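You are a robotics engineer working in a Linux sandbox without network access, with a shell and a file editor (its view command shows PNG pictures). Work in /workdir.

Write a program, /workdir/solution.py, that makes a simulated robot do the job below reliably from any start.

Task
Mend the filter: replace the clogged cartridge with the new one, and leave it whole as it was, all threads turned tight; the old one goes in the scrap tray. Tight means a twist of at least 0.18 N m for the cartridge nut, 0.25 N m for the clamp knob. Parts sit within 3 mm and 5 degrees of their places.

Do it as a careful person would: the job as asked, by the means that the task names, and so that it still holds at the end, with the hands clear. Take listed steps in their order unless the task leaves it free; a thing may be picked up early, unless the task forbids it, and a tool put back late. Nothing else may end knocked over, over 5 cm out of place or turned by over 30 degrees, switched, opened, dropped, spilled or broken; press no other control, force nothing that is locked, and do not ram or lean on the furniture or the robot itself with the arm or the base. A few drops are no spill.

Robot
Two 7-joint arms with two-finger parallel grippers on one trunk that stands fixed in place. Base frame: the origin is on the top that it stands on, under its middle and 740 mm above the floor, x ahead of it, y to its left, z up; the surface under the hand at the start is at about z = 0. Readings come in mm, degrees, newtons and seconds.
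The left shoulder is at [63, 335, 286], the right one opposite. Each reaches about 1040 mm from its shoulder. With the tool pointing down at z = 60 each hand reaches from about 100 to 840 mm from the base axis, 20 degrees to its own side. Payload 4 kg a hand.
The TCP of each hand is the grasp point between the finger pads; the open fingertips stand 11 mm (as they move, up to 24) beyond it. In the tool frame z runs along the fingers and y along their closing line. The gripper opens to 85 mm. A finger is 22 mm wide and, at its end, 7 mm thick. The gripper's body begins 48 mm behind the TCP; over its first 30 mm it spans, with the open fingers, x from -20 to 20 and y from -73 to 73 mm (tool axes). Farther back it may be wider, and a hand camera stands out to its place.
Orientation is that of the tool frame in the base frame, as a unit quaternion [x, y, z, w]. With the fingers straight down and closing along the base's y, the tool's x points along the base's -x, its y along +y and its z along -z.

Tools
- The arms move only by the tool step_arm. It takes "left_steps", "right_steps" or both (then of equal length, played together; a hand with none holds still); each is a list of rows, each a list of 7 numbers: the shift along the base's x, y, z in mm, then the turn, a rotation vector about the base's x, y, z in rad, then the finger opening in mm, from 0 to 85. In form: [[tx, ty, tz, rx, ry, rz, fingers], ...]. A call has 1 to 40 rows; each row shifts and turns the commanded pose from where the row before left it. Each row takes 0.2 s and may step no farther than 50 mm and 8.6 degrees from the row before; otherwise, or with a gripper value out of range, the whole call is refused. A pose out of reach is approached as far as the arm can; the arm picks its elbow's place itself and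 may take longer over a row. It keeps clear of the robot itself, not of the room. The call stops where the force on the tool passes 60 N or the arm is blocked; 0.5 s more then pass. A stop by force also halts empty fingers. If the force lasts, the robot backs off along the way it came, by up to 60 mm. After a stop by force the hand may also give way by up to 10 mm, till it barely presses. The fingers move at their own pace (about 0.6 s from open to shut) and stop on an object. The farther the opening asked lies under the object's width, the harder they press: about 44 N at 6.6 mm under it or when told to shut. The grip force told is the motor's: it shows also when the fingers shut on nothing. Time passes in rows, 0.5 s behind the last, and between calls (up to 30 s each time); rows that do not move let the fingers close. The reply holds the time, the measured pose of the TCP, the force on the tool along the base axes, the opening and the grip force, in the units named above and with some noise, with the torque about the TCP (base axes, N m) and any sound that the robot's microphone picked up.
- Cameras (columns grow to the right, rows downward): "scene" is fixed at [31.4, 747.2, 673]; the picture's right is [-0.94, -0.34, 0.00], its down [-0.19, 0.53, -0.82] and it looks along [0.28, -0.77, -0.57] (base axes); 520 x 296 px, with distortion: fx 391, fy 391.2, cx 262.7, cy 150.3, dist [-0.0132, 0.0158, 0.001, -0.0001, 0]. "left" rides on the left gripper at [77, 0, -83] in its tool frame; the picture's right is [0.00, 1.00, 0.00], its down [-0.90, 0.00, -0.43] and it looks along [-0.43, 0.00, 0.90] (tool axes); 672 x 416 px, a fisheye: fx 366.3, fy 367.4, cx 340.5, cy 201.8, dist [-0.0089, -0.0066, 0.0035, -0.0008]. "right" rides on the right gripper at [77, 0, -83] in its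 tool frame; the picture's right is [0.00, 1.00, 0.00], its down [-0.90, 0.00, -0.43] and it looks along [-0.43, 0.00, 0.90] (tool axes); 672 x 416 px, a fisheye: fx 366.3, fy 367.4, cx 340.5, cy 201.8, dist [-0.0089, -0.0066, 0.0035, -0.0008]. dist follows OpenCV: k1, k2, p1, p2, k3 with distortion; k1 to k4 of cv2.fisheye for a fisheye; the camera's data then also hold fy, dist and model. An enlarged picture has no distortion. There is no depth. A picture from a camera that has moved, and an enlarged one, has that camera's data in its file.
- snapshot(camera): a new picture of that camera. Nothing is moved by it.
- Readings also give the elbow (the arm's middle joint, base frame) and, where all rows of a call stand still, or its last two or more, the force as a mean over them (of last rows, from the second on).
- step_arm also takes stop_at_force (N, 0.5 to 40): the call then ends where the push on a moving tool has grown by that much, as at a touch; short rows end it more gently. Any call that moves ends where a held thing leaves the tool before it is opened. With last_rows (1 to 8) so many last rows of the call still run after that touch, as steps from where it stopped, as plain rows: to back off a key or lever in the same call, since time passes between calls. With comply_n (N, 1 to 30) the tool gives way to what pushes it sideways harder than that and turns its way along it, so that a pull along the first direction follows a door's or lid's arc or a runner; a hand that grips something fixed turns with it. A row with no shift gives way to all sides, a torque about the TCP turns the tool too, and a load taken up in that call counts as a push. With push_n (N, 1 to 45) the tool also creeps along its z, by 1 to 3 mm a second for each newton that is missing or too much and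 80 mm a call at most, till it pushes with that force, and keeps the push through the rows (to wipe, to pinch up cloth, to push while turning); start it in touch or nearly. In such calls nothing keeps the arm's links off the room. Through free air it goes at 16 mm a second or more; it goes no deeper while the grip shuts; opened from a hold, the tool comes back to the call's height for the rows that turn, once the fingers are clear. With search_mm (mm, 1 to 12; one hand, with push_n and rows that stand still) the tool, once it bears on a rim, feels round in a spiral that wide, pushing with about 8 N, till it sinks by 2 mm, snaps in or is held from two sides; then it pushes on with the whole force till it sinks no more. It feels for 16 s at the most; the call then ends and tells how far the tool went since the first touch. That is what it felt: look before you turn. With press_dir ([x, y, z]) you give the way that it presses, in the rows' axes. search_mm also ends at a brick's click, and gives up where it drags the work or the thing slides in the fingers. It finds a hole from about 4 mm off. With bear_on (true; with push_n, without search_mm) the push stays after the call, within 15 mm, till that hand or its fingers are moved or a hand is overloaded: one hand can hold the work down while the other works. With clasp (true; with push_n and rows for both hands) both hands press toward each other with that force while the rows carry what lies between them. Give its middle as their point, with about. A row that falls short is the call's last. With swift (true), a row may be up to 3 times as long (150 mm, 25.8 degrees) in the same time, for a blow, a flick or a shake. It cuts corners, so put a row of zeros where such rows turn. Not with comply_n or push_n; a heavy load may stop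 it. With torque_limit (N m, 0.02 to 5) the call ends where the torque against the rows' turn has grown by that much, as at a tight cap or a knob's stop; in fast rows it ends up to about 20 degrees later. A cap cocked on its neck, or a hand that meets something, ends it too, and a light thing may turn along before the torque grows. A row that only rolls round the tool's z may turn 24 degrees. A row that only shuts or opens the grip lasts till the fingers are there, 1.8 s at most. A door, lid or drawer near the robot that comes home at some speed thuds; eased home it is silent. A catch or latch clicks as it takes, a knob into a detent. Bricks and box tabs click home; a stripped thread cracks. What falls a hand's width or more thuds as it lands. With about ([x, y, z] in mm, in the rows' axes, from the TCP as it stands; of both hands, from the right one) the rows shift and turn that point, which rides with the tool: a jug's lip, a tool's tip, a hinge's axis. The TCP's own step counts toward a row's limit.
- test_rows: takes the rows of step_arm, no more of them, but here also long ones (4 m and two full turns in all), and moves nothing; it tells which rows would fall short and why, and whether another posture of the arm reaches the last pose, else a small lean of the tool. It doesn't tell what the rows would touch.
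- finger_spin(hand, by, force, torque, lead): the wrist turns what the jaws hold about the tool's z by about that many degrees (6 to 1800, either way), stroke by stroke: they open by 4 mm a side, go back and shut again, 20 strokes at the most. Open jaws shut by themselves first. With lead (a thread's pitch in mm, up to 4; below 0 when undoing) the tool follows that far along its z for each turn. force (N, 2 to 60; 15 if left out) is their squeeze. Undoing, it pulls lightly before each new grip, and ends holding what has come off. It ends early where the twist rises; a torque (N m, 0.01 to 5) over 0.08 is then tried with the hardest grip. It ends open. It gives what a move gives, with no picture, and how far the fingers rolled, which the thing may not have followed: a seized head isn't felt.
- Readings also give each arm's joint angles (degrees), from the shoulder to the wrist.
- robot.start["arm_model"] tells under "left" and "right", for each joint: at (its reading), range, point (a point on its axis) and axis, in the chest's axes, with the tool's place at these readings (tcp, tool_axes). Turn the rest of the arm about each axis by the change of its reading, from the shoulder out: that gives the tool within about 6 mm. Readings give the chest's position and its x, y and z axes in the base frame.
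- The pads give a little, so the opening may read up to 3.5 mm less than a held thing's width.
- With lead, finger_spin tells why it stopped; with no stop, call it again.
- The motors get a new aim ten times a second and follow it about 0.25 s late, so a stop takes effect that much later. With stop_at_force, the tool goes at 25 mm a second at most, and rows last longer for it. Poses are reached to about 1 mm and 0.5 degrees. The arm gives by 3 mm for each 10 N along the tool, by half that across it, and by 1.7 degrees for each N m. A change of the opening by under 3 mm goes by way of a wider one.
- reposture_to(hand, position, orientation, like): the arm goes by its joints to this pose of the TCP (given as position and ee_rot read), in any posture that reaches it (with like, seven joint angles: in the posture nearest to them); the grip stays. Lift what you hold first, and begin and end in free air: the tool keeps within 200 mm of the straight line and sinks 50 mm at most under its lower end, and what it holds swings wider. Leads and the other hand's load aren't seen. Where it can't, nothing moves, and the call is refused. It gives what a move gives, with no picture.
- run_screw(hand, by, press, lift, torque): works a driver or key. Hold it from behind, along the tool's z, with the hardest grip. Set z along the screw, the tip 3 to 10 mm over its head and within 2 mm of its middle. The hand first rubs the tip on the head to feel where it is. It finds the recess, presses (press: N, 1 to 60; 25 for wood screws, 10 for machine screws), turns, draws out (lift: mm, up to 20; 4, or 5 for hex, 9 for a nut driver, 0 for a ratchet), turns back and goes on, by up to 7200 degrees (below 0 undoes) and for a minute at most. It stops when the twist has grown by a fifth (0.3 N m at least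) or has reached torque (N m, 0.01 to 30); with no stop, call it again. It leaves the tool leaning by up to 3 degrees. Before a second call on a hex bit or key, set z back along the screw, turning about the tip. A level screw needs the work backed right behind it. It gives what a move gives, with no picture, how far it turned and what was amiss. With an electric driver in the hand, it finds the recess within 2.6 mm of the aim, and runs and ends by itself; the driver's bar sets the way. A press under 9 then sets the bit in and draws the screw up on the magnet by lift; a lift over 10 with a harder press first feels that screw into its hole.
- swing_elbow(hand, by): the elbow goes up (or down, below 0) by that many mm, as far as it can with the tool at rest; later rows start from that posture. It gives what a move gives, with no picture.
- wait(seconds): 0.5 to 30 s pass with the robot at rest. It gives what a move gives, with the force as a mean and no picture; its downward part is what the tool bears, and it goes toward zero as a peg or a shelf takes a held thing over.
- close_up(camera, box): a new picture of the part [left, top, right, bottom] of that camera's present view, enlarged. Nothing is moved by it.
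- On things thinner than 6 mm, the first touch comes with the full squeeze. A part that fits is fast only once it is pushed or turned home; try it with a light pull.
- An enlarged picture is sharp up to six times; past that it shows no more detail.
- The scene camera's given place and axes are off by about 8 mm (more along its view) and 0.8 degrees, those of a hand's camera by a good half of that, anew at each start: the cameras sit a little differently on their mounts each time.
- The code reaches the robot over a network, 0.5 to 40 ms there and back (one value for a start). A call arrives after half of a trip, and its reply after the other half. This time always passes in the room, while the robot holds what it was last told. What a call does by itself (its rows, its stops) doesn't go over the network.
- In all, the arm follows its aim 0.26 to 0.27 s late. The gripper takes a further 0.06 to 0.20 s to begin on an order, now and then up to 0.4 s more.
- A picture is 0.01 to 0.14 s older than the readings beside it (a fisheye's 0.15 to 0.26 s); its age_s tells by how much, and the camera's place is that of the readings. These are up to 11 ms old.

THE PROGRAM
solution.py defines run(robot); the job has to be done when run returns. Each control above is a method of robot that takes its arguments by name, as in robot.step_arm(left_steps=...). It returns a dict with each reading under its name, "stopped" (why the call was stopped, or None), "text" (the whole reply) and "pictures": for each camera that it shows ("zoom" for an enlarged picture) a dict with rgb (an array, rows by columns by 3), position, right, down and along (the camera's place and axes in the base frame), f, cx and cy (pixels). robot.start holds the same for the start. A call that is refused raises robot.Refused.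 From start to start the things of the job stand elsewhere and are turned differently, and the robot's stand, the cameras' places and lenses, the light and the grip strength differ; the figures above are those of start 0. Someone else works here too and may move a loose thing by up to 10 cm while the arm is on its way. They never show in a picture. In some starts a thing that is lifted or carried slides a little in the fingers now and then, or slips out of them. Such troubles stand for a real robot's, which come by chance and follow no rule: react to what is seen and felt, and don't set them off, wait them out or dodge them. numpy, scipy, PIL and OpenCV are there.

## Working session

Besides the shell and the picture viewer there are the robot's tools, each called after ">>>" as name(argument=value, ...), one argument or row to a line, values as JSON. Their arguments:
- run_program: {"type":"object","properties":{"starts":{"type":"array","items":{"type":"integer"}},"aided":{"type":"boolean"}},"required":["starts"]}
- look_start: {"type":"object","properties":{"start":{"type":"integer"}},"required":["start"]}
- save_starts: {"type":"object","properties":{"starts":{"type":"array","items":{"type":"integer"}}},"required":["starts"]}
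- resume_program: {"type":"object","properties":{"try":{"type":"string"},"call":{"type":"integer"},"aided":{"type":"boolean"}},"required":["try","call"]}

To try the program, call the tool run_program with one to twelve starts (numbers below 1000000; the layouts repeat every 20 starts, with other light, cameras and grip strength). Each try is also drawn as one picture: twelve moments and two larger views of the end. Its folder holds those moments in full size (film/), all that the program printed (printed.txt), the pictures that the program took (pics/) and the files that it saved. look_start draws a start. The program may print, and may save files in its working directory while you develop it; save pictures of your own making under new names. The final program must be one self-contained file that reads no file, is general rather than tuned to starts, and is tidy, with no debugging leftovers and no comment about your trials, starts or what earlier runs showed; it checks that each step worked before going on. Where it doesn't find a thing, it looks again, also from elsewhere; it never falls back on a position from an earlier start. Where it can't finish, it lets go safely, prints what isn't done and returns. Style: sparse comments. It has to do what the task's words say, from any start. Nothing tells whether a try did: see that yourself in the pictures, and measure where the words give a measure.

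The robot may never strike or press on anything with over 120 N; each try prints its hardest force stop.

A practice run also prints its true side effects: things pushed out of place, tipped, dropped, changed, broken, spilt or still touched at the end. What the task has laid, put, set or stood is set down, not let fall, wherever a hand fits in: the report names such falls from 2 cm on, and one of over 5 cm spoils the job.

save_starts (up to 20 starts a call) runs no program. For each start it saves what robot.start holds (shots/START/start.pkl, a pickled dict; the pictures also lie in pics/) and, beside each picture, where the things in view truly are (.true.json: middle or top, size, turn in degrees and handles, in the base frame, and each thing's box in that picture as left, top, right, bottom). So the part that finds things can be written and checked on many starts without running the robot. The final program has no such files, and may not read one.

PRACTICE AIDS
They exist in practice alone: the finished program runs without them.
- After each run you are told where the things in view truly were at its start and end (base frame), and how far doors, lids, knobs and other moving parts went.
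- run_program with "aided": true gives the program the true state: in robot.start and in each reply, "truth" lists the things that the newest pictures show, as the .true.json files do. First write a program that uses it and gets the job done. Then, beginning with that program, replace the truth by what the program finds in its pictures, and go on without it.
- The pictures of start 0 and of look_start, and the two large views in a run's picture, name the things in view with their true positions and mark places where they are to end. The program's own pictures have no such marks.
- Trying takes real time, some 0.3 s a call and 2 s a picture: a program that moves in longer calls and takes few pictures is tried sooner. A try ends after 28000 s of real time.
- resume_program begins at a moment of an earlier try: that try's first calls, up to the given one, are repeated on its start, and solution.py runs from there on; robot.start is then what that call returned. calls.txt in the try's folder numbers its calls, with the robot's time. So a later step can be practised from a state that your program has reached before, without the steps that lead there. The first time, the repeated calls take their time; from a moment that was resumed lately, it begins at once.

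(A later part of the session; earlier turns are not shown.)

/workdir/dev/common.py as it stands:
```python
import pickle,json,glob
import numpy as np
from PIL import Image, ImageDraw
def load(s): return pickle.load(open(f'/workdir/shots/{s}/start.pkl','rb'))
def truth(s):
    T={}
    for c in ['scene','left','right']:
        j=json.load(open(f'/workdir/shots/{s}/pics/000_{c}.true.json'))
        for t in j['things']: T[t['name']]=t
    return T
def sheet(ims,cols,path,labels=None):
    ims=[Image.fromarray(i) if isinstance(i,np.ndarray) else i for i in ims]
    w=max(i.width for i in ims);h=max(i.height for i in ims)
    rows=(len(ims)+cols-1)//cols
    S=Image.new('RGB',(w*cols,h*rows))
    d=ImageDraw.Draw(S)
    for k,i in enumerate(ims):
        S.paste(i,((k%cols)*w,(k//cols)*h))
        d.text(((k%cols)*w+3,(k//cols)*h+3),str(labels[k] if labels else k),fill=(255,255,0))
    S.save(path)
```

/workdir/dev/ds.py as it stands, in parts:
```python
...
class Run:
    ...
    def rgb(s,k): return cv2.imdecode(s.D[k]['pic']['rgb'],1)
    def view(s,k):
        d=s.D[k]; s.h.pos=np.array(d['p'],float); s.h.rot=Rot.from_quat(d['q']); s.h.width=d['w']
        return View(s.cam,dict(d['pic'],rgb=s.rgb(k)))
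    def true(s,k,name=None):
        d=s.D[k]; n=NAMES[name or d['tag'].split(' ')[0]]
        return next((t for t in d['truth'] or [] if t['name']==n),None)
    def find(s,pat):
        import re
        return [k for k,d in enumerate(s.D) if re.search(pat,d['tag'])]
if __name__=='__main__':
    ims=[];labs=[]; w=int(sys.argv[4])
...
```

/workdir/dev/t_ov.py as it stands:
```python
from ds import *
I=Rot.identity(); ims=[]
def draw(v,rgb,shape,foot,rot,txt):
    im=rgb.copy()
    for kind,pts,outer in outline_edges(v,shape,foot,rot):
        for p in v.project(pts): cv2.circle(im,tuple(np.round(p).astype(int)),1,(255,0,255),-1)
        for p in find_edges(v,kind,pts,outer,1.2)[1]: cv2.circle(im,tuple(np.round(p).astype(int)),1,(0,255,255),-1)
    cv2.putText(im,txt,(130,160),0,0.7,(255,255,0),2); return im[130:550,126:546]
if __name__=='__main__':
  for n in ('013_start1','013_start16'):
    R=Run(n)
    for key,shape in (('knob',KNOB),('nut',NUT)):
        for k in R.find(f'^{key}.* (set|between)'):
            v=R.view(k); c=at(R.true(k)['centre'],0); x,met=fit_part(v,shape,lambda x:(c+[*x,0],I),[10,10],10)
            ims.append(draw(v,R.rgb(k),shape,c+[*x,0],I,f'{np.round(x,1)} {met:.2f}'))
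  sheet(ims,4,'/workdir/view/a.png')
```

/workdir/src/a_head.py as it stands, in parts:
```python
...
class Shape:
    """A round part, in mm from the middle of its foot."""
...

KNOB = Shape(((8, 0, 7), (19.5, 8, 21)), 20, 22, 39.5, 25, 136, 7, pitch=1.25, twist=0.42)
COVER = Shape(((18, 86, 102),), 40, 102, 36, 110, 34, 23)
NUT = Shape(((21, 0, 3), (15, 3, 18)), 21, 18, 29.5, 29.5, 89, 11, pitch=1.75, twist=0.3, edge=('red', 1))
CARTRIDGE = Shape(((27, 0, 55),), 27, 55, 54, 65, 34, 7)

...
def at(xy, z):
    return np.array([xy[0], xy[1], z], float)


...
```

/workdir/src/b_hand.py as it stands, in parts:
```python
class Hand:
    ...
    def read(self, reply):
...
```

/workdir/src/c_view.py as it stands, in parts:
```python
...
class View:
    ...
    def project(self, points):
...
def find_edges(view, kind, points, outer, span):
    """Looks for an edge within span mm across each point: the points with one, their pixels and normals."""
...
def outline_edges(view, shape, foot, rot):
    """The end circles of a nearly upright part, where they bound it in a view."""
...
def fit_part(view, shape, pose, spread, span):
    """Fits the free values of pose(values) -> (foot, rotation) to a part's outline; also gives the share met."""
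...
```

View /workdir/view/a.png

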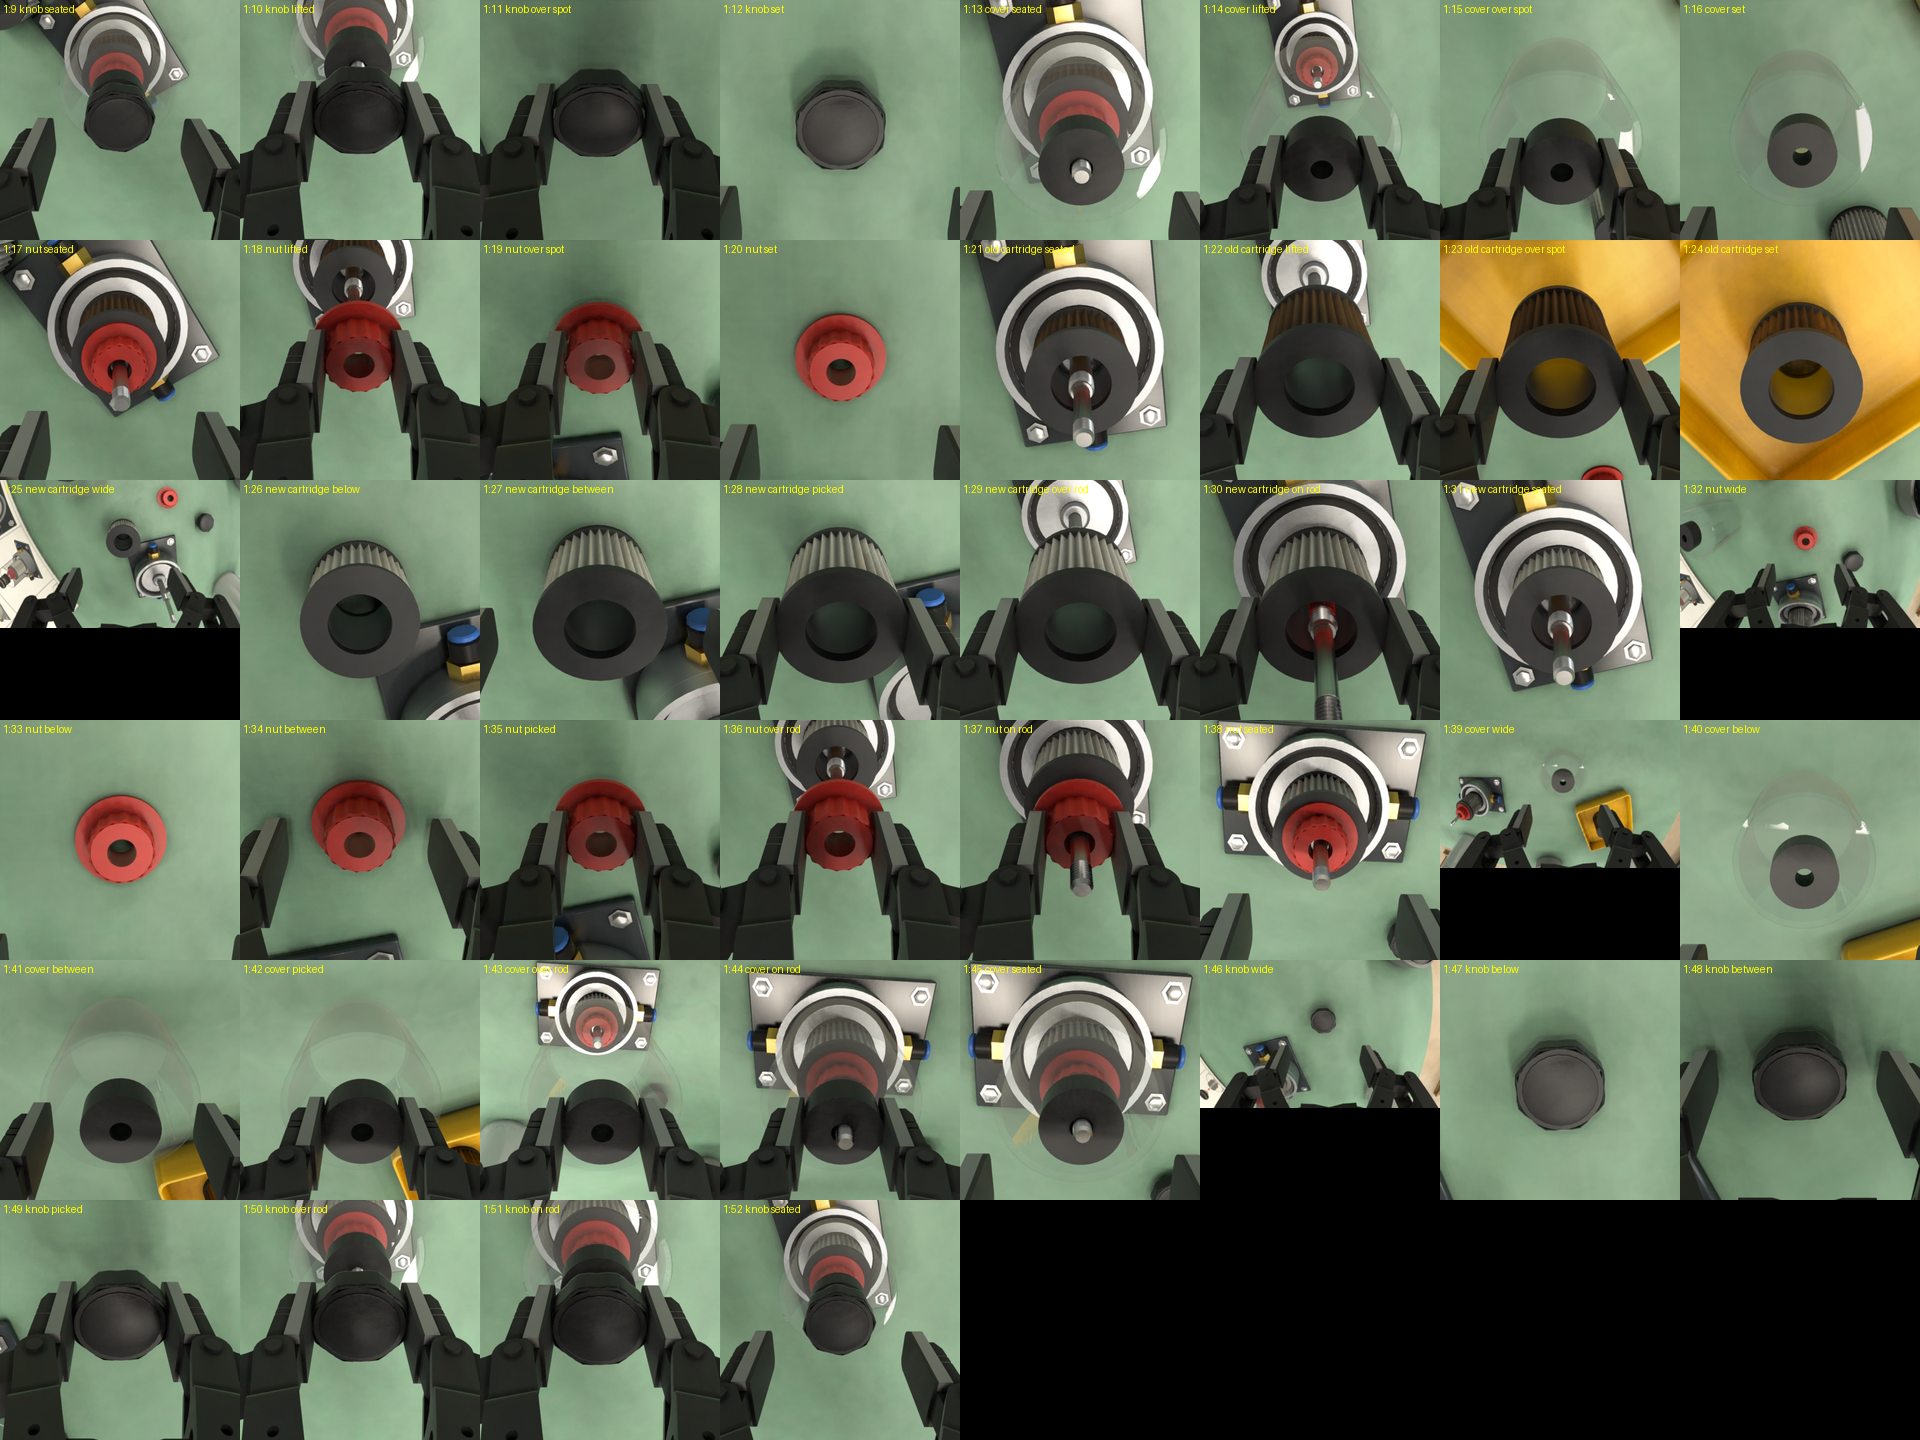

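```bash
cd /workdir && cat > dev/t_dims.py <<'EOF'
from ds import *
from scipy.optimize import least_squares
import dataclasses
I=Rot.identity()
runs=[Run(n.split('/')[-1]) for n in sorted(glob.glob('/workdir/runs/013*'))]
K=dataclasses.replace(KNOB,solids=((8,0,7),(19,10.6,21.6)))
C=dataclasses.replace(COVER,solids=((17.9,86.5,103),))
N_=dataclasses.replace(NUT,solids=((21,0,3),(14.5,3,18)))
for key,shape,circ in [('knob',K,[(19,10.6),(19,21.6)]),('cover',C,[(17.9,86.5),(17.9,103)]),('nut',N_,[(21,0),(21,3),(14.5,18)]),('new',CARTRIDGE,[(27,0),(27,55)])]:
    obs=[]; groups={}
    for R in runs:
        ks=R.find(f'^{key}.* (set|below|between)')
        for k in ks:
            v=R.view(k); t=R.true(k)
            if not t: continue
            c=at(t['centre'],0)
            x,met=fit_part(v,shape,lambda x:(c+[*x,0],I),[10,10],10)
            e=outline_edges(v,shape,c+[*x,0],I)
            if not e or met<0.3: print('skip',R.name,k,R.D[k]['tag'],x,met,t['centre'],t['tilt']); continue
            kind,pts,outer=e[0]
            P,U,N=find_edges(v,kind,pts,outer,1.5); L=P-c-[*x,0]
            g=groups.setdefault(R.name,len(groups))
            idx=np.array([np.argmin([abs(np.hypot(*l[:2])-r)+abs(l[2]-z) for r,z in circ]) for l in L])
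            obs.append((g,v,c,L[:,:2]/np.hypot(*L[:,:2].T)[:,None],idx,U,N,x,met,R.D[k]['tag']))
    def f(p):
        C=p[:2*len(circ)].reshape(-1,2); X=p[2*len(circ):].reshape(-1,2)
        return np.concatenate([((v.project(c+np.c_[X[g]+d*C[idx,:1],C[idx,1]])-U)*N).sum(1)/4 for g,v,c,d,idx,U,N,*_ in obs]+[X.ravel()/.3])
    r=least_squares(f,np.r_[np.ravel(circ),np.zeros(2*len(groups))],loss='soft_l1',f_scale=.5)
    print(key,np.round(r.x[:2*len(circ)],2),'med px',np.median(np.abs(r.fun))*4,'met',np.round(np.percentile([o[8] for o in obs],[0,10,50]),2),'err',np.round(np.percentile(np.linalg.norm([o[7] for o in obs],axis=1),[50,90,100]),2))
EOF
cd dev && time python t_dims.py
```

```text
knob [18.87 10.79 18.97 21.67] med px 1.9476419483885594 met [0.89 0.9  0.96] err [0.49 0.78 0.87]
cover [ 17.88  86.75  17.88 103.32] med px 0.5624596460054769 met [0.93 0.98 1.  ] err [0.52 0.8  0.96]
skip 013_start7 34 nut between [0. 0.] 0.0 [429.0, 69.0, 9.0] 0
nut [21.    1.67 21.05  3.64 14.43 18.  ] med px 0.7283312300585533 met [0.98 1.   1.  ] err [0.64 0.97 1.11]
new [26.91  1.73 26.87 56.12] med px 0.529647772925282 met [0.75 0.86 1.  ] err [0.93 1.33 1.78]
real	0m18.504s
user	0m19.627s
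sys	0m1.008s
```

```bash
cd /workdir && grep -n -B12 -A22 "nut between" runs/013_start7/log.txt | cut -c1-220 | head -70; python dev/ds.py 013_start7 '^nut (wide|below|between|set)' 4 400
```

```text
294-275 test_rows every row is in reach
295-276 step_a 8 402.5 p [507.4, 5.1, 189.7] yaw 75.1 F [0.2, 0.4, -0.5] T [0.04, 0.02, -0.01] w 61.0 gf 0.0
296-277 step_a 2 403.4 p [507.4, 5.6, 119.2] yaw 75.0 F [0.5, -0.5, 0.0] T [0.05, -0.02, 0.01] w 61.0 gf 0.0
297-278 wait 0 404.5 p [507.4, 6.1, 118.7] yaw 75.0 F [-0.12, 0.14, 0.08] T [-0.02, 0.0, 0.01] w 61.0 gf 0.0
298-279 snapshot 32 nut wide [('ridge nut', [506.0, 6.0, 9.0], 0)]
299-280 wait 0 405.6 p [507.4, 6.0, 118.8] yaw 75.0 F [-0.35, -0.03, -0.22] T [0.01, 0.01, 0.0] w 61.0 gf 0.0
300-281 close_up 33 nut below [('ridge nut', [506.0, 6.0, 9.0], 0)]
301-282 step_a 2 406.7 p [506.2, 5.4, 63.7] yaw 75.0 F [0.1, 0.1, 0.9] T [-0.03, -0.01, 0.04] w 61.0 gf 0.1
302-283 step_a 7 408.7 p [507.2, 5.8, 29.4] yaw 75.0 F [-0.4, -0.2, 0.2] T [0.01, -0.03, -0.05] w 61.0 gf 0.0
303-284 step_a 2 409.6 p [507.2, 5.8, 29.4] yaw 75.0 F [0.01, 0.08, -0.22] T [0.01, 0.0, 0.0] w 61.0 gf 0.0
304-285 step_a 2 410.6 p [505.7, 6.1, 29.3] yaw 75.0 F [-0.6, 0.0, -0.8] T [0.01, -0.01, 0.01] w 61.0 gf 0.0
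305-286 wait 0 411.6 p [505.9, 6.1, 29.5] yaw 75.0 F [0.02, 0.32, -0.12] T [-0.01, 0.02, 0.02] w 61.0 gf 0.1
306:287 close_up 34 nut between [('ridge nut', [429.0, 69.0, 9.0], 0)]
307-288 test_rows every row is in reach
308-289 step_a 6 414.4 p [507.0, 5.9, 187.4] yaw 75.0 F [-0.2, -0.3, -0.1] T [0.0, -0.01, -0.03] w 61.0 gf 0.1
309-290 test_rows every row is in reach
310-291 step_a 3 415.6 p [429.4, 68.5, 187.5] yaw 75.0 F [-0.2, -0.6, 0.8] T [0.01, 0.01, 0.02] w 61.0 gf 0.0
311-292 step_a 2 416.6 p [430.0, 67.8, 118.2] yaw 75.0 F [-0.1, 0.4, 0.2] T [0.02, -0.01, 0.0] w 61.0 gf 0.0
312-293 wait 0 417.7 p [430.0, 67.9, 118.1] yaw 75.0 F [-0.17, 0.41, 0.02] T [0.03, -0.02, 0.0] w 61.0 gf 0.0
313-294 snapshot 35 nut wide [('ridge nut', [429.0, 69.0, 9.0], 0)]
314-295 wait 0 418.8 p [430.0, 67.9, 118.1] yaw 75.0 F [0.35, 0.01, 0.02] T [0.01, 0.0, 0.01] w 61.0 gf 0.2
315-296 close_up 36 nut below [('ridge nut', [429.0, 69.0, 9.0], 0)]
316-297 step_a 2 420.1 p [430.5, 68.4, 63.8] yaw 75.0 F [0.0, 0.6, 0.5] T [0.02, 0.0, -0.01] w 61.0 gf 0.1
317-298 step_a 7 422.0 p [430.7, 69.4, 28.6] yaw 75.0 F [0.7, -0.5, -0.7] T [-0.01, 0.02, 0.0] w 61.0 gf 0.2
318-299 step_a 2 423.0 p [430.8, 69.2, 28.6] yaw 75.0 F [0.02, -0.09, -0.13] T [-0.01, 0.01, -0.03] w 61.0 gf 0.2
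319-300 step_a 2 423.9 p [428.4, 69.3, 28.4] yaw 75.0 F [0.2, 0.6, -0.3] T [0.0, 0.02, 0.0] w 61.0 gf 0.1
320-301 step_a 2 424.9 p [428.9, 68.3, 28.3] yaw 75.0 F [0.4, -0.3, -0.2] T [0.01, -0.01, 0.01] w 61.0 gf 0.2
321-302 step_a 2 425.8 p [428.9, 68.3, 28.3] yaw 75.0 F [0.0, 0.1, 0.1] T [0.01, -0.02, 0.0] w 61.0 gf 0.0
322-303 step_a 2 426.8 p [430.0, 68.8, 28.2] yaw 75.0 F [-0.3, -0.1, -0.2] T [0.0, 0.02, 0.01] w 61.0 gf 0.0
323-304 wait 0 427.8 p [430.1, 68.8, 28.3] yaw 75.0 F [0.1, -0.05, -0.08] T [0.02, -0.03, -0.02] w 61.0 gf 0.1
324:305 close_up 37 nut between [('ridge nut', [429.0, 69.0, 9.0], 0)]
325-306 step_a 1 429.6 p [429.6, 69.5, 29.0] yaw 75.0 F [0.06, -0.01, 0.14] T [-0.01, 0.0, -0.03] w 28.7 gf 37.8
326-307 step_a 3 430.8 p [430.2, 68.6, 58.6] yaw 75.0 F [-0.1, -0.4, 0.1] T [0.0, 0.0, -0.02] w 28.7 gf 38.2
327-308 wait 0 431.8 p [430.2, 68.8, 58.5] yaw 75.0 F [-0.02, -0.23, -0.22] T [-0.01, -0.01, -0.02] w 28.7 gf 37.7
328-309 close_up 38 nut picked [('ridge nut', [430.0, 68.0, 39.0], 0)]
329-310 step_a 5 433.5 p [429.5, 69.0, 192.4] yaw 75.0 F [0.5, -0.3, 0.1] T [-0.02, 0.02, 0.0] w 28.7 gf 37.7
330-311 test_rows every row is in reach
331-312 step_a 8 435.9 p [286.0, 250.0, 192.5] yaw 75.0 F [-0.3, -0.3, -0.1] T [-0.01, -0.06, 0.0] w 28.7 gf 37.8
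332-313 step_a 1 436.6 p [286.2, 249.9, 192.7] yaw 79.9 F [-0.1, 0.3, -0.9] T [0.0, 0.04, 0.0] w 28.7 gf 37.7
333-314 step_a 1 437.5 p [286.3, 249.4, 185.8] yaw 79.9 F [0.0, -0.4, -0.1] T [0.03, -0.01, 0.02] w 28.7 gf 38.5
334-315 step_a 2 438.4 p [286.2, 249.3, 185.9] yaw 79.9 F [-0.23, 0.22, -0.32] T [0.02, 0.03, 0.0] w 28.7 gf 37.2
335-316 step_a 2 439.4 p [285.6, 250.2, 185.8] yaw 79.9 F [0.1, 1.1, -0.5] T [0.03, 0.0, 0.01] w 28.7 gf 37.7
336-317 step_a 2 440.3 p [285.0, 249.7, 185.6] yaw 79.9 F [-0.1, 1.3, -0.2] T [0.04, 0.01, 0.01] w 28.7 gf 37.5
337-318 wait 0 441.4 p [284.9, 249.8, 185.6] yaw 79.9 F [0.01, 0.22, -0.01] T [0.01, 0.02, 0.01] w 28.7 gf 38.0
338-319 close_up 39 nut over rod [('ridge nut', [285.0, 249.0, 167.0], 0)]
339-320 step_a 19 445.4 p [285.2, 250.3, 127.6] yaw 79.9 F [-0.1, 0.0, 1.0] T [-0.02, 0.01, 0.02] w 28.7 gf 37.8 stopped in row 17 (right hand): the force on the tool changed by as much as was asked; the commanded pose n
340-  # on nut True [0.34 0.3  9.1 ] [-0.1  0.   1. ]
341-321 wait 0 446.4 p [285.2, 250.3, 127.6] yaw 79.9 F [0.04, -0.16, 0.58] T [0.0, 0.01, 0.01] w 28.7 gf 37.8
342-322 close_up 40 nut on rod [('ridge nut', [285.0, 250.0, 109.0], 0)]
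343-323 step_a 1 447.4 p [285.2, 250.3, 127.6] yaw 79.9 F [0.2, 0.4, 1.3] T [-0.03, 0.03, -0.03] w 28.7 gf 37.6
344-324 step_a 17 453.8 p [285.3, 250.4, 125.8] yaw 55.1 F [-0.6, -2.3, 2.0] T [-0.04, 0.04, 0.02] w 28.7 gf 38.1
345-325 step_a 4 455.1 p [285.3, 250.4, 125.8] yaw 55.1 F [0.82, 0.68, -6.46] T [0.02, 0.01, -0.03] w 28.7 gf 37.4
346-  # pull [ 0.82  0.68 -6.46] [1.89 0.05 1.07]
```

View /workdir/view/a.png

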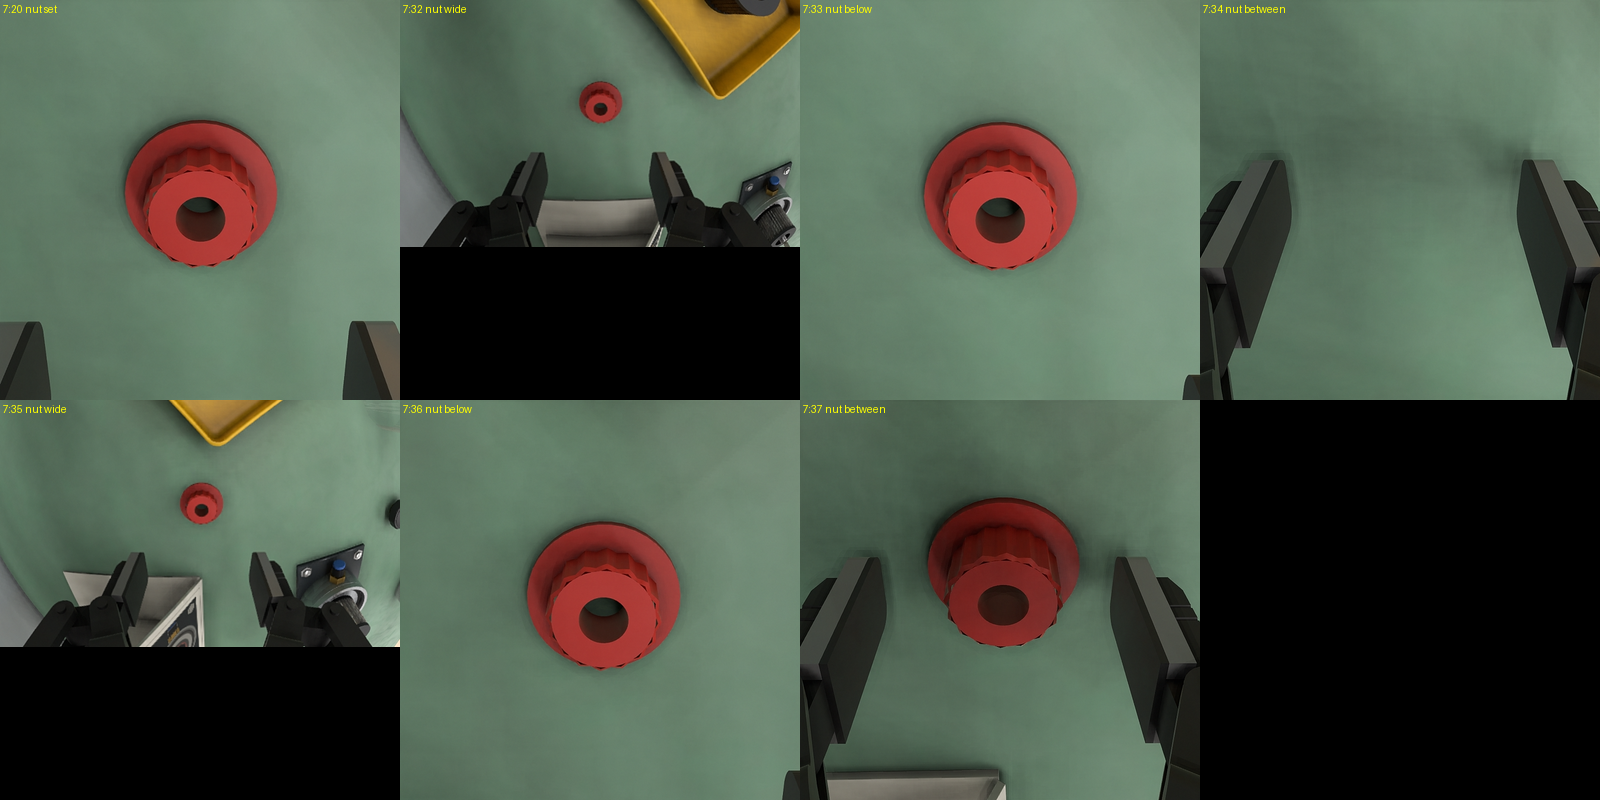

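```bash
cd /workdir && for d in runs/013*; do echo $d $(grep -h "# axis" $d/log.txt | sed 's/.*(//') $(grep -h "# caught" $d/log.txt | awk '{print $3}') $(grep -h -B1 "# caught" $d/log.txt | grep pull | awk '{print $0}' | sed 's/.*pull//' | cut -c1-22); done; grep -h "# slow" runs/013_start{1,4,9}/log.txt | tr -d '\n' | sed 's/# slow//g'; echo; python - <<'EOF'
import sys; sys.path.insert(0,'dev')
from common import *
for s in range(20):
    S=load(s); T=truth(s)
    print(s,S['right_position'],S['right_joint angles'],'F',T['filter cover']['centre'][:2],'N',T.get('new cartridge',{}).get('centre'),'T',T.get('scrap tray',{}).get('centre'),'L',T.get('leaflet',{}).get('centre'),T.get('leaflet',{}).get('yaw'))
EOF
```

```text
runs/013_start1 80.0)) True True
runs/013_start12
runs/013_start13 80.0)) True True
runs/013_start14 80.0)) True True
runs/013_start16 -70.0)) True True
runs/013_start2 80.0))
runs/013_start4 80.0)) True True
runs/013_start5 -190.0))
runs/013_start6 80.0)) True True
runs/013_start7 80.0)) True True
runs/013_start8 80.0)) True True
runs/013_start9 -160.0)) True True True True True True
   2169 0.11   2172 0.3   2176 0.39   2179 0.56   1892 0.18   1896 0.16   1899 0.18   1903 -0.01   1907 0.16   1911 0.23   1915 0.52   1919 0.45   2165 0.1   2169 0.12   2173 0.2   2176 0.38   2180 0.49   1893 -0.02   1897 -0.05   1901 -0.07   1905 0.23   1909 0.28   1912 0.01   1916 0.66   1920 0.47   2167 -0.02   2171 0.18   2175 0.23   2178 0.31   2182 0.41   1878 0.13   1881 0.23   1885 0.34   1889 0.32   1892 0.44   1897 0.31   1901 0.08   1905 0.49
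0 [454.4, -70.3, 373.2] [25.6, 22.7, -12.5, 66.4, 4.8, 91.4, 142.9] F [285.0, 200.0] N [217.0, 23.0, 28.0] T [328.0, -177.0, 20.0] L [583.0, 206.0, 133.0] -83.0
1 [372.9, -49.1, 413.5] [41.7, 14.8, 0.0, 69.6, 0.0, 95.5, 138.3] F [285.0, 200.0] N [334.0, 97.0, 28.0] T [228.0, -160.0, 20.0] L [633.0, 74.0, 133.0] -82.0
2 [459.6, -8.8, 375.3] [34.9, 28.7, -7.3, 56.2, 3.5, 95.3, 139.0] F [235.0, 150.0] N [30.0, 162.0, 28.0] T [361.0, -148.0, 20.0] L [503.0, 176.0, 133.0] -100.0
3 [453.3, -76.4, 376.1] [21.4, 22.6, -18.4, 66.7, 7.0, 91.7, 141.7] F [285.0, 200.0] N [320.0, 45.0, 28.0] T [277.0, -139.0, 20.0] L [548.0, 60.0, 133.0] -81.0
4 [355.1, -124.5, 368.8] [10.1, 7.9, -28.7, 87.6, 3.8, 85.4, 141.1] F [285.0, 100.0] N [176.0, 29.0, 28.0] T [373.0, -162.0, 20.0] L [650.0, 122.0, 133.0] -96.0
5 [375.8, 18.1, 313.6] [47.8, 22.3, 0.3, 77.2, -0.1, 80.5, 132.5] F [135.0, 200.0] N [226.0, 83.0, 28.0] T [104.0, -152.0, 20.0] L [462.0, 90.0, 133.0] -97.0
6 [374.8, -32.1, 338.4] [39.3, 17.0, -5.6, 80.5, 1.6, 82.5, 135.2] F [285.0, 200.0] N [357.0, 65.0, 28.0] T [178.0, -110.0, 20.0] L [563.0, 243.0, 133.0] -100.0
7 [456.7, -51.8, 384.9] [29.0, 24.5, -10.4, 61.3, 4.3, 94.5, 141.9] F [285.0, 250.0] N [280.0, 67.0, 28.0] T [363.0, -80.0, 20.0] L [594.0, 339.0, 133.0] -104.0
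8 [367.7, -78.9, 425.9] [38.0, 11.7, -1.4, 71.4, 0.3, 96.8, 140.7] F [235.0, 150.0] N [111.0, 44.0, 28.0] T None L [478.0, 171.0, 133.0] -72.0
9 [375.8, 17.6, 313.5] [47.8, 22.3, 0.3, 77.3, -0.1, 80.4, 132.5] F [185.0, 250.0] N [231.0, 91.0, 28.0] T [153.0, -38.0, 20.0] L [463.0, 262.0, 133.0] -86.0
10 [459.6, -20.5, 359.5] [29.0, 28.0, -16.1, 61.1, 7.5, 91.8, 136.9] F [285.0, 200.0] N [144.0, 96.0, 28.0] T None L [537.0, 145.0, 133.0] -99.0
11 [459.6, -12.3, 364.8] [36.9, 27.9, -2.7, 59.1, 1.3, 93.0, 140.8] F [285.0, 200.0] N [69.0, 167.0, 28.0] T [279.0, -161.0, 20.0] L [633.0, 209.0, 133.0] -82.0
12 [350.5, -297.7, 409.8] [108.9, -29.2, 62.8, 92.0, 26.2, 101.0, 135.9] F [285.0, 50.0] N [352.0, -135.0, 28.0] T [345.0, -273.0, 20.0] L [576.0, 14.0, 133.0] -80.0
13 [372.5, 54.6, 313.7] [51.7, 25.8, 1.6, 71.7, -0.7, 82.4, 129.8] F [235.0, 250.0] N [155.0, 120.0, 28.0] T [257.0, -122.0, 20.0] L [599.0, 253.0, 133.0] -94.0
14 [375.8, 15.3, 313.4] [47.2, 22.1, -0.3, 77.6, 0.1, 80.3, 132.5] F [285.0, 200.0] N [93.0, 152.0, 28.0] T [213.0, -146.0, 20.0] L [585.0, 293.0, 133.0] -101.0
15 [358.6, -113.3, 385.1] [15.6, 8.8, -24.3, 83.4, 3.7, 88.6, 140.3] F [285.0, 150.0] N [333.0, -15.0, 28.0] T [232.0, -167.0, 20.0] L [610.0, 119.0, 133.0] -93.0
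16 [459.3, -18.6, 373.7] [35.6, 27.5, -4.3, 58.3, 2.0, 94.3, 140.8] F [185.0, 200.0] N [96.0, 60.0, 28.0] T None L [548.0, 123.0, 133.0] -85.0
17 [364.4, -93.1, 356.0] [22.8, 11.0, -18.6, 85.7, 3.5, 83.8, 138.6] F [285.0, 200.0] N [380.0, 36.0, 28.0] T [206.0, -146.0, 20.0] L [609.0, 208.0, 133.0] -91.0
18 [374.4, -35.5, 313.5] [38.1, 17.3, -6.6, 84.7, 2.0, 78.1, 135.2] F [285.0, 200.0] N [271.0, 35.0, 28.0] T [349.0, -158.0, 20.0] L [587.0, 150.0, 133.0] -95.0
19 [458.6, -34.1, 360.7] [25.1, 27.1, -20.6, 63.0, 9.2, 91.4, 136.7] F [285.0, 200.0] N [98.0, 67.0, 28.0] T [329.0, -58.0, 20.0] L [593.0, 256.0, 133.0] -80.0
```

```bash
cd /workdir && grep -n -B8 -A6 "thud" runs/013_start5/log.txt | cut -c1-260; tail -12 runs/013_start2/log.txt | cut -c1-250; grep -n -i "out of reach\|fall short" runs/013_start2/log.txt | tail -5 | cut -c1-420
```

```text
622-573 step_a 2 660.5 p [277.1, 247.0, 30.2] yaw -135.0 F [0.14, 0.08, -0.11] T [-0.03, 0.01, 0.01] w 60.3 gf 0.0
623-574 step_a 2 661.4 p [279.1, 245.7, 30.1] yaw -135.0 F [0.5, 1.2, 0.1] T [0.01, 0.01, 0.01] w 60.3 gf 0.1
624-575 wait 0 662.5 p [279.0, 245.8, 30.2] yaw -135.0 F [-0.3, -0.05, 0.04] T [0.01, -0.01, -0.02] w 60.3 gf 0.0
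625-576 close_up 34 nut between [('ridge nut', [279.0, 246.0, 9.0], 0)]
626-577 step_a 1 664.3 p [279.0, 245.8, 30.1] yaw -135.0 F [0.17, 0.09, 0.01] T [0.02, -0.03, -0.01] w 28.7 gf 38.7
627-578 step_a 3 665.4 p [278.1, 246.1, 60.6] yaw -135.0 F [0.5, -0.3, -0.1] T [0.02, 0.01, 0.0] w 28.7 gf 39.1
628-579 wait 0 666.4 p [278.2, 246.0, 60.2] yaw -135.0 F [0.19, -0.01, -0.27] T [0.01, -0.03, 0.0] w 28.7 gf 38.9
629-580 close_up 35 nut picked [('ridge nut', [278.0, 246.0, 39.0], 0)]
630:581 step_a 5 668.1 p [276.4, 245.9, 194.6] yaw -135.0 F [-0.1, -0.5, 0.1] T [-0.01, -0.03, 0.0] w 13.8 gf 3.2 heard: thud
631-Traceback (most recent call last):
632-  File "solution.py", line 832, in run
633-    job.run(); print('done',log.clock)
634-    ~~~~~~~^^
635-  File "solution.py", line 796, in run
636-    self.put_on(name)
131 step_a 8 179.6 p [238.7, -129.0, 395.3] yaw 80.0 F [0.7, 0.0, 0.0] T [0.02, -0.02, 0.0] w 85.3 gf 0.1
132 wait 0 180.7 p [239.1, -128.6, 395.4] yaw 80.0 F [0.05, 0.18, 0.2] T [0.0, 0.01, -0.01] w 85.3 gf 0.0
133 snapshot 17  []
134 step_a 3 181.8 p [295.2, -96.6, 394.4] yaw 80.0 F [-0.4, 0.2, -0.2] T [0.0, -0.02, 0.0] w 85.3 gf 0.1 right hand out of reach, approached as far as the arm can: row 2 (row 2: joint 6, 7 at its end (1 is at the shoulder); short by 19.0 mm and 0.0 
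135 wait 0 182.8 p [294.9, -96.7, 394.9] yaw 80.0 F [-0.19, -0.17, -0.01] T [0.04, -0.03, 0.02] w 85.3 gf 0.1
136 snapshot 18  []
137 step_a 5 183.7 p [297.7, -77.1, 392.8] yaw 79.9 F [-0.1, -1.2, -0.2] T [-0.01, 0.02, -0.05] w 85.3 gf 0.1 right hand out of reach, approached as far as the arm can: row 1 (row 1: joint 6, 7 at its end (1 is at the shoulder); short by 21.0 mm and 
138 wait 0 184.7 p [297.5, -77.4, 393.2] yaw 79.9 F [-0.13, -0.02, -0.05] T [-0.01, -0.01, 0.0] w 85.3 gf 0.1
139 snapshot 19  []
140 step_a 6 185.8 p [278.3, -15.0, 392.0] yaw 79.9 F [-0.2, 0.1, -0.1] T [-0.01, 0.03, -0.01] w 85.3 gf 0.0 right hand out of reach, approached as far as the arm can: row 2 (row 2: joint 6, 7 at its end (1 is at the shoulder); short by 22.0 mm and 0
141 wait 0 186.8 p [278.5, -15.4, 392.1] yaw 79.9 F [0.17, -0.01, -0.05] T [0.0, -0.01, 0.01] w 85.3 gf 0.1
142 snapshot 20  []
131:123 test_rows right hand would fall short: row 3 (row 3: joint 6, 7 at its end (1 is at the shoulder); short by 13.0 mm and 0.0 degrees; another posture of the arm 
153:128 step_a 3 176.3 p [240.8, 181.0, 325.1] yaw 80.0 F [0.4, 0.7, -0.4] T [0.04, 0.01, 0.0] w 85.3 gf 0.0 right hand out of reach, approached as far as the arm can: row 3 (row 3: joint 6, 7 at its end (1 is at the shoulder); short by 23.0 mm and 6.0 degrees)
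159:134 step_a 3 181.8 p [295.2, -96.6, 394.4] yaw 80.0 F [-0.4, 0.2, -0.2] T [0.0, -0.02, 0.0] w 85.3 gf 0.1 right hand out of reach, approached as far as the arm can: row 2 (row 2: joint 6, 7 at its end (1 is at the shoulder); short by 19.0 mm and 0.0 degrees)
162:137 step_a 5 183.7 p [297.7, -77.1, 392.8] yaw 79.9 F [-0.1, -1.2, -0.2] T [-0.01, 0.02, -0.05] w 85.3 gf 0.1 right hand out of reach, approached as far as the arm can: row 1 (row 1: joint 6, 7 at its end (1 is at the shoulder); short by 21.0 mm and 0.0 degrees)
165:140 step_a 6 185.8 p [278.3, -15.0, 392.0] yaw 79.9 F [-0.2, 0.1, -0.1] T [-0.01, 0.03, -0.01] w 85.3 gf 0.0 right hand out of reach, approached as far as the arm can: row 2 (row 2: joint 6, 7 at its end (1 is at the shoulder); short by 22.0 mm and 0.0 degrees)
```

```bash
cd /workdir && python - <<'EOF'
import re
p='src/a_head.py'; s=open(p).read()
s=s.replace("KNOB = Shape(((8, 0, 7), (19.5, 8, 21))","KNOB = Shape(((8, 0, 10), (19, 10.5, 21.3))")
s=s.replace("COVER = Shape(((18, 86, 102),)","COVER = Shape(((18, 86, 102.5),)")
s=s.replace("((21, 0, 3), (15, 3, 18))","((21, 0.5, 3), (14.5, 3, 18))")
s=s.replace("((27, 0, 55),), 27","((27, 0.5, 55.5),), 27")
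open(p,'w').write(s)
EOF
cat > dev/t_seat.py <<'EOF'
from ds import *
I=Rot.identity()
def support(view,edges):
    (kind,pts,outer),=edges
    P,U,N=find_edges(view,kind,pts,outer,1.0)
    scale=view.focal[0]/np.linalg.norm(pts[0]-view.eye)
    d=((view.project(P)-U)*N).sum(1)/scale
    return np.exp(-(d/0.6)**2).sum()/len(pts)
runs=[Run(n.split('/')[-1]) for n in sorted(glob.glob('/workdir/runs/013*'))]
H=np.arange(-4,20.1,0.5)
if __name__=='__main__':
  for key,shape in (('knob',KNOB),('cover',COVER),('nut',NUT),('(old|new)',CARTRIDGE)):
    out=[]
    for R in runs:
        for k in R.find(f'^{key}.* seated'):
            v=R.view(k); S=np.array([support(v,outline_edges(v,shape,at(R.axis,shape.seat+h),I)) for h in H])
            b=S.argmax(); out.append(f"{R.name[9:]}:{k} {H[b]:.1f} {S[b]:.2f}/{S[np.abs(H-H[b])>3].max():.2f}")
    print(key,*out,sep=' | ')
  # absent parts
  for key,tag,shape in (('knob','cover seated',KNOB),('cover','nut seated',COVER),('nut','cartridge seated',NUT)):
    print('absent',key,np.round([max(support(v,outline_edges(v,shape,at(R.axis,shape.seat+h),I)) for h in H) for R in runs for k in R.find(tag) for v in [R.view(k)]],2))
EOF
cd dev && time python t_seat.py
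```

```text
knob | 1:9 -0.5 0.65/0.46 | 1:52 -0.5 0.63/0.51 | 13:9 0.0 0.62/0.33 | 13:52 0.0 0.64/0.39 | 14:9 0.0 0.65/0.45 | 14:52 -0.5 0.64/0.53 | 16:9 0.0 0.70/0.33 | 16:52 0.5 0.66/0.38 | 2:9 0.0 0.64/0.44 | 4:9 1.0 0.54/0.43 | 4:52 0.5 0.54/0.40 | 5:9 0.0 0.66/0.44 | 6:9 -0.5 0.70/0.42 | 6:52 -0.5 0.65/0.43 | 7:9 0.5 0.70/0.47 | 7:55 0.0 0.67/0.38 | 8:9 -0.5 0.69/0.46 | 8:52 0.0 0.70/0.50 | 9:9 0.0 0.67/0.42 | 9:52 -0.5 0.64/0.41
cover | 1:13 0.0 0.90/0.21 | 1:45 0.0 0.84/0.32 | 13:13 0.5 0.82/0.20 | 13:45 0.0 0.55/0.16 | 14:13 1.0 0.75/0.19 | 14:45 -1.0 0.67/0.20 | 16:13 1.0 0.85/0.23 | 16:45 0.0 0.21/0.17 | 2:13 0.5 0.87/0.20 | 4:13 1.0 0.67/0.19 | 4:45 2.5 0.35/0.17 | 5:13 0.5 0.90/0.23 | 6:13 0.5 0.80/0.18 | 6:45 0.0 0.81/0.26 | 7:13 1.0 0.78/0.20 | 7:48 0.5 0.93/0.31 | 8:13 0.5 0.87/0.21 | 8:45 0.0 0.92/0.25 | 9:13 0.5 0.92/0.21 | 9:45 0.5 0.28/0.15
nut | 1:17 1.5 0.81/0.32 | 1:38 1.0 0.78/0.32 | 13:17 2.0 0.79/0.32 | 13:38 1.0 0.82/0.37 | 14:17 1.0 0.73/0.31 | 14:38 1.5 0.85/0.40 | 16:17 1.5 0.80/0.33 | 16:38 1.0 0.76/0.30 | 4:17 2.5 0.77/0.33 | 4:38 2.0 0.75/0.32 | 5:17 1.5 0.83/0.32 | 6:17 1.0 0.76/0.32 | 6:38 1.5 0.84/0.35 | 7:17 2.0 0.82/0.34 | 7:41 1.5 0.83/0.39 | 8:17 1.5 0.84/0.35 | 8:38 1.5 0.70/0.36 | 9:17 0.5 0.72/0.31 | 9:38 1.0 0.78/0.35
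(old|new) | 1:21 -0.5 0.63/0.36 | 1:31 -0.5 0.46/0.30 | 13:21 1.5 0.46/0.38 | 13:31 6.5 0.35/0.30 | 14:21 2.0 0.49/0.30 | 14:31 7.0 0.38/0.28 | 16:21 0.5 0.66/0.34 | 16:31 -0.5 0.64/0.33 | 4:21 2.5 0.45/0.31 | 4:31 -0.5 0.74/0.28 | 5:21 0.5 0.67/0.33 | 5:31 0.0 0.31/0.22 | 6:21 0.0 0.56/0.36 | 6:31 -0.5 0.70/0.28 | 7:21 0.5 0.65/0.35 | 7:31 5.5 0.43/0.39 | 8:21 1.0 0.60/0.35 | 8:31 -2.5 0.32/0.24 | 9:21 0.5 0.62/0.31 | 9:31 1.0 0.46/0.29
absent knob [0.07 0.12 0.06 0.1  0.08 0.09 0.07 0.07 0.07 0.07 0.11 0.1  0.07 0.11
 0.08 0.13 0.08 0.12 0.08 0.07]
absent cover [0.08 0.12 0.07 0.08 0.1  0.1  0.08 0.11 0.08 0.11 0.09 0.07 0.09 0.08
 0.08 0.09 0.11 0.08 0.09]
absent nut [0.07 0.05 0.06 0.04 0.06 0.06 0.08 0.07 0.08 0.08 0.08 0.06 0.07 0.09
 0.07 0.05 0.09 0.06 0.08 0.07]
real	0m33.170s
user	0m31.675s
sys	0m1.178s
```

```bash
cd /workdir && grep -h "# on" runs/013*/log.txt | grep -i "cartridge\|cover" | cut -c1-100; cat > dev/t_ov2.py <<'EOF'
from ds import *
from t_ov import draw
I=Rot.identity(); ims=[]
for n,k,shape in (('13',31,CARTRIDGE),('14',31,CARTRIDGE),('7',31,CARTRIDGE),('5',31,CARTRIDGE),('1',31,CARTRIDGE),('16',45,COVER),('4',45,COVER),('9',45,COVER)):
    R=Run('013_start'+n); v=R.view(k); t=R.true(k)
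    ims.append(draw(v,R.rgb(k),shape,at(R.axis,shape.seat),I,f"{n} {t['centre'] if t else ''}"))
sheet(ims,4,'/workdir/view/a.png')
EOF
cd dev && python t_ov2.py
```

```text
  # on new cartridge True [1.01 0.6  6.8 ] [-1.  -1.   1.9]
  # on cover True [ 0.01  1.1  -0.8 ] [-1.2  0.2  0.7]
  # on new cartridge True [-0.14  0.52 -0.2 ] [-0.1  0.3  1.2]
  # on cover True [0.76 0.42 0.1 ] [ 0.4  0.2 -0.2]
  # on new cartridge True [-0.24 -0.88  0.1 ] [ 0.6 -0.5  0.5]
  # on cover True [ 0.36  0.52 -0.1 ] [-0.3 -0.6  0.5]
  # on new cartridge True [0.05 0.7  1.  ] [ 0.  -0.6  0.3]
  # on cover True [1.25 0.4  0.4 ] [ 0.2 -0.2  0. ]
  # on new cartridge True [-0.64 -0.12  0.5 ] [-0.6 -0.1  0.9]
  # on cover True [-0.04 -0.52  1.2 ] [0.6 0.1 0.1]
  # on new cartridge True [0.35 0.82 0.5 ] [ 0.4 -1.2  0.1]
  # on new cartridge True [-0.06 -0.23 -0.1 ] [ 0.  -0.2 -0.6]
  # on cover True [ 0.24 -0.13 -0.2 ] [-0.7  0.   0.3]
  # on new cartridge True [-0.06 -0.    0.6 ] [0.9 0.  0.6]
  # on cover True [ 0.94  0.4  -0.9 ] [-0.3 -0.2  0.4]
  # on new cartridge True [0.69 0.27 0.8 ] [-0.2 -0.1  1.5]
  # on cover True [ 0.79 -0.03 -0.9 ] [-0.7 -0.5  0.2]
  # on new cartridge True [ 0.3  -0.92 -0.4 ] [0.  0.8 0.2]
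  # on cover True [ 0.4   1.28 -0.4 ] [-0.3  0.   0.7]
```

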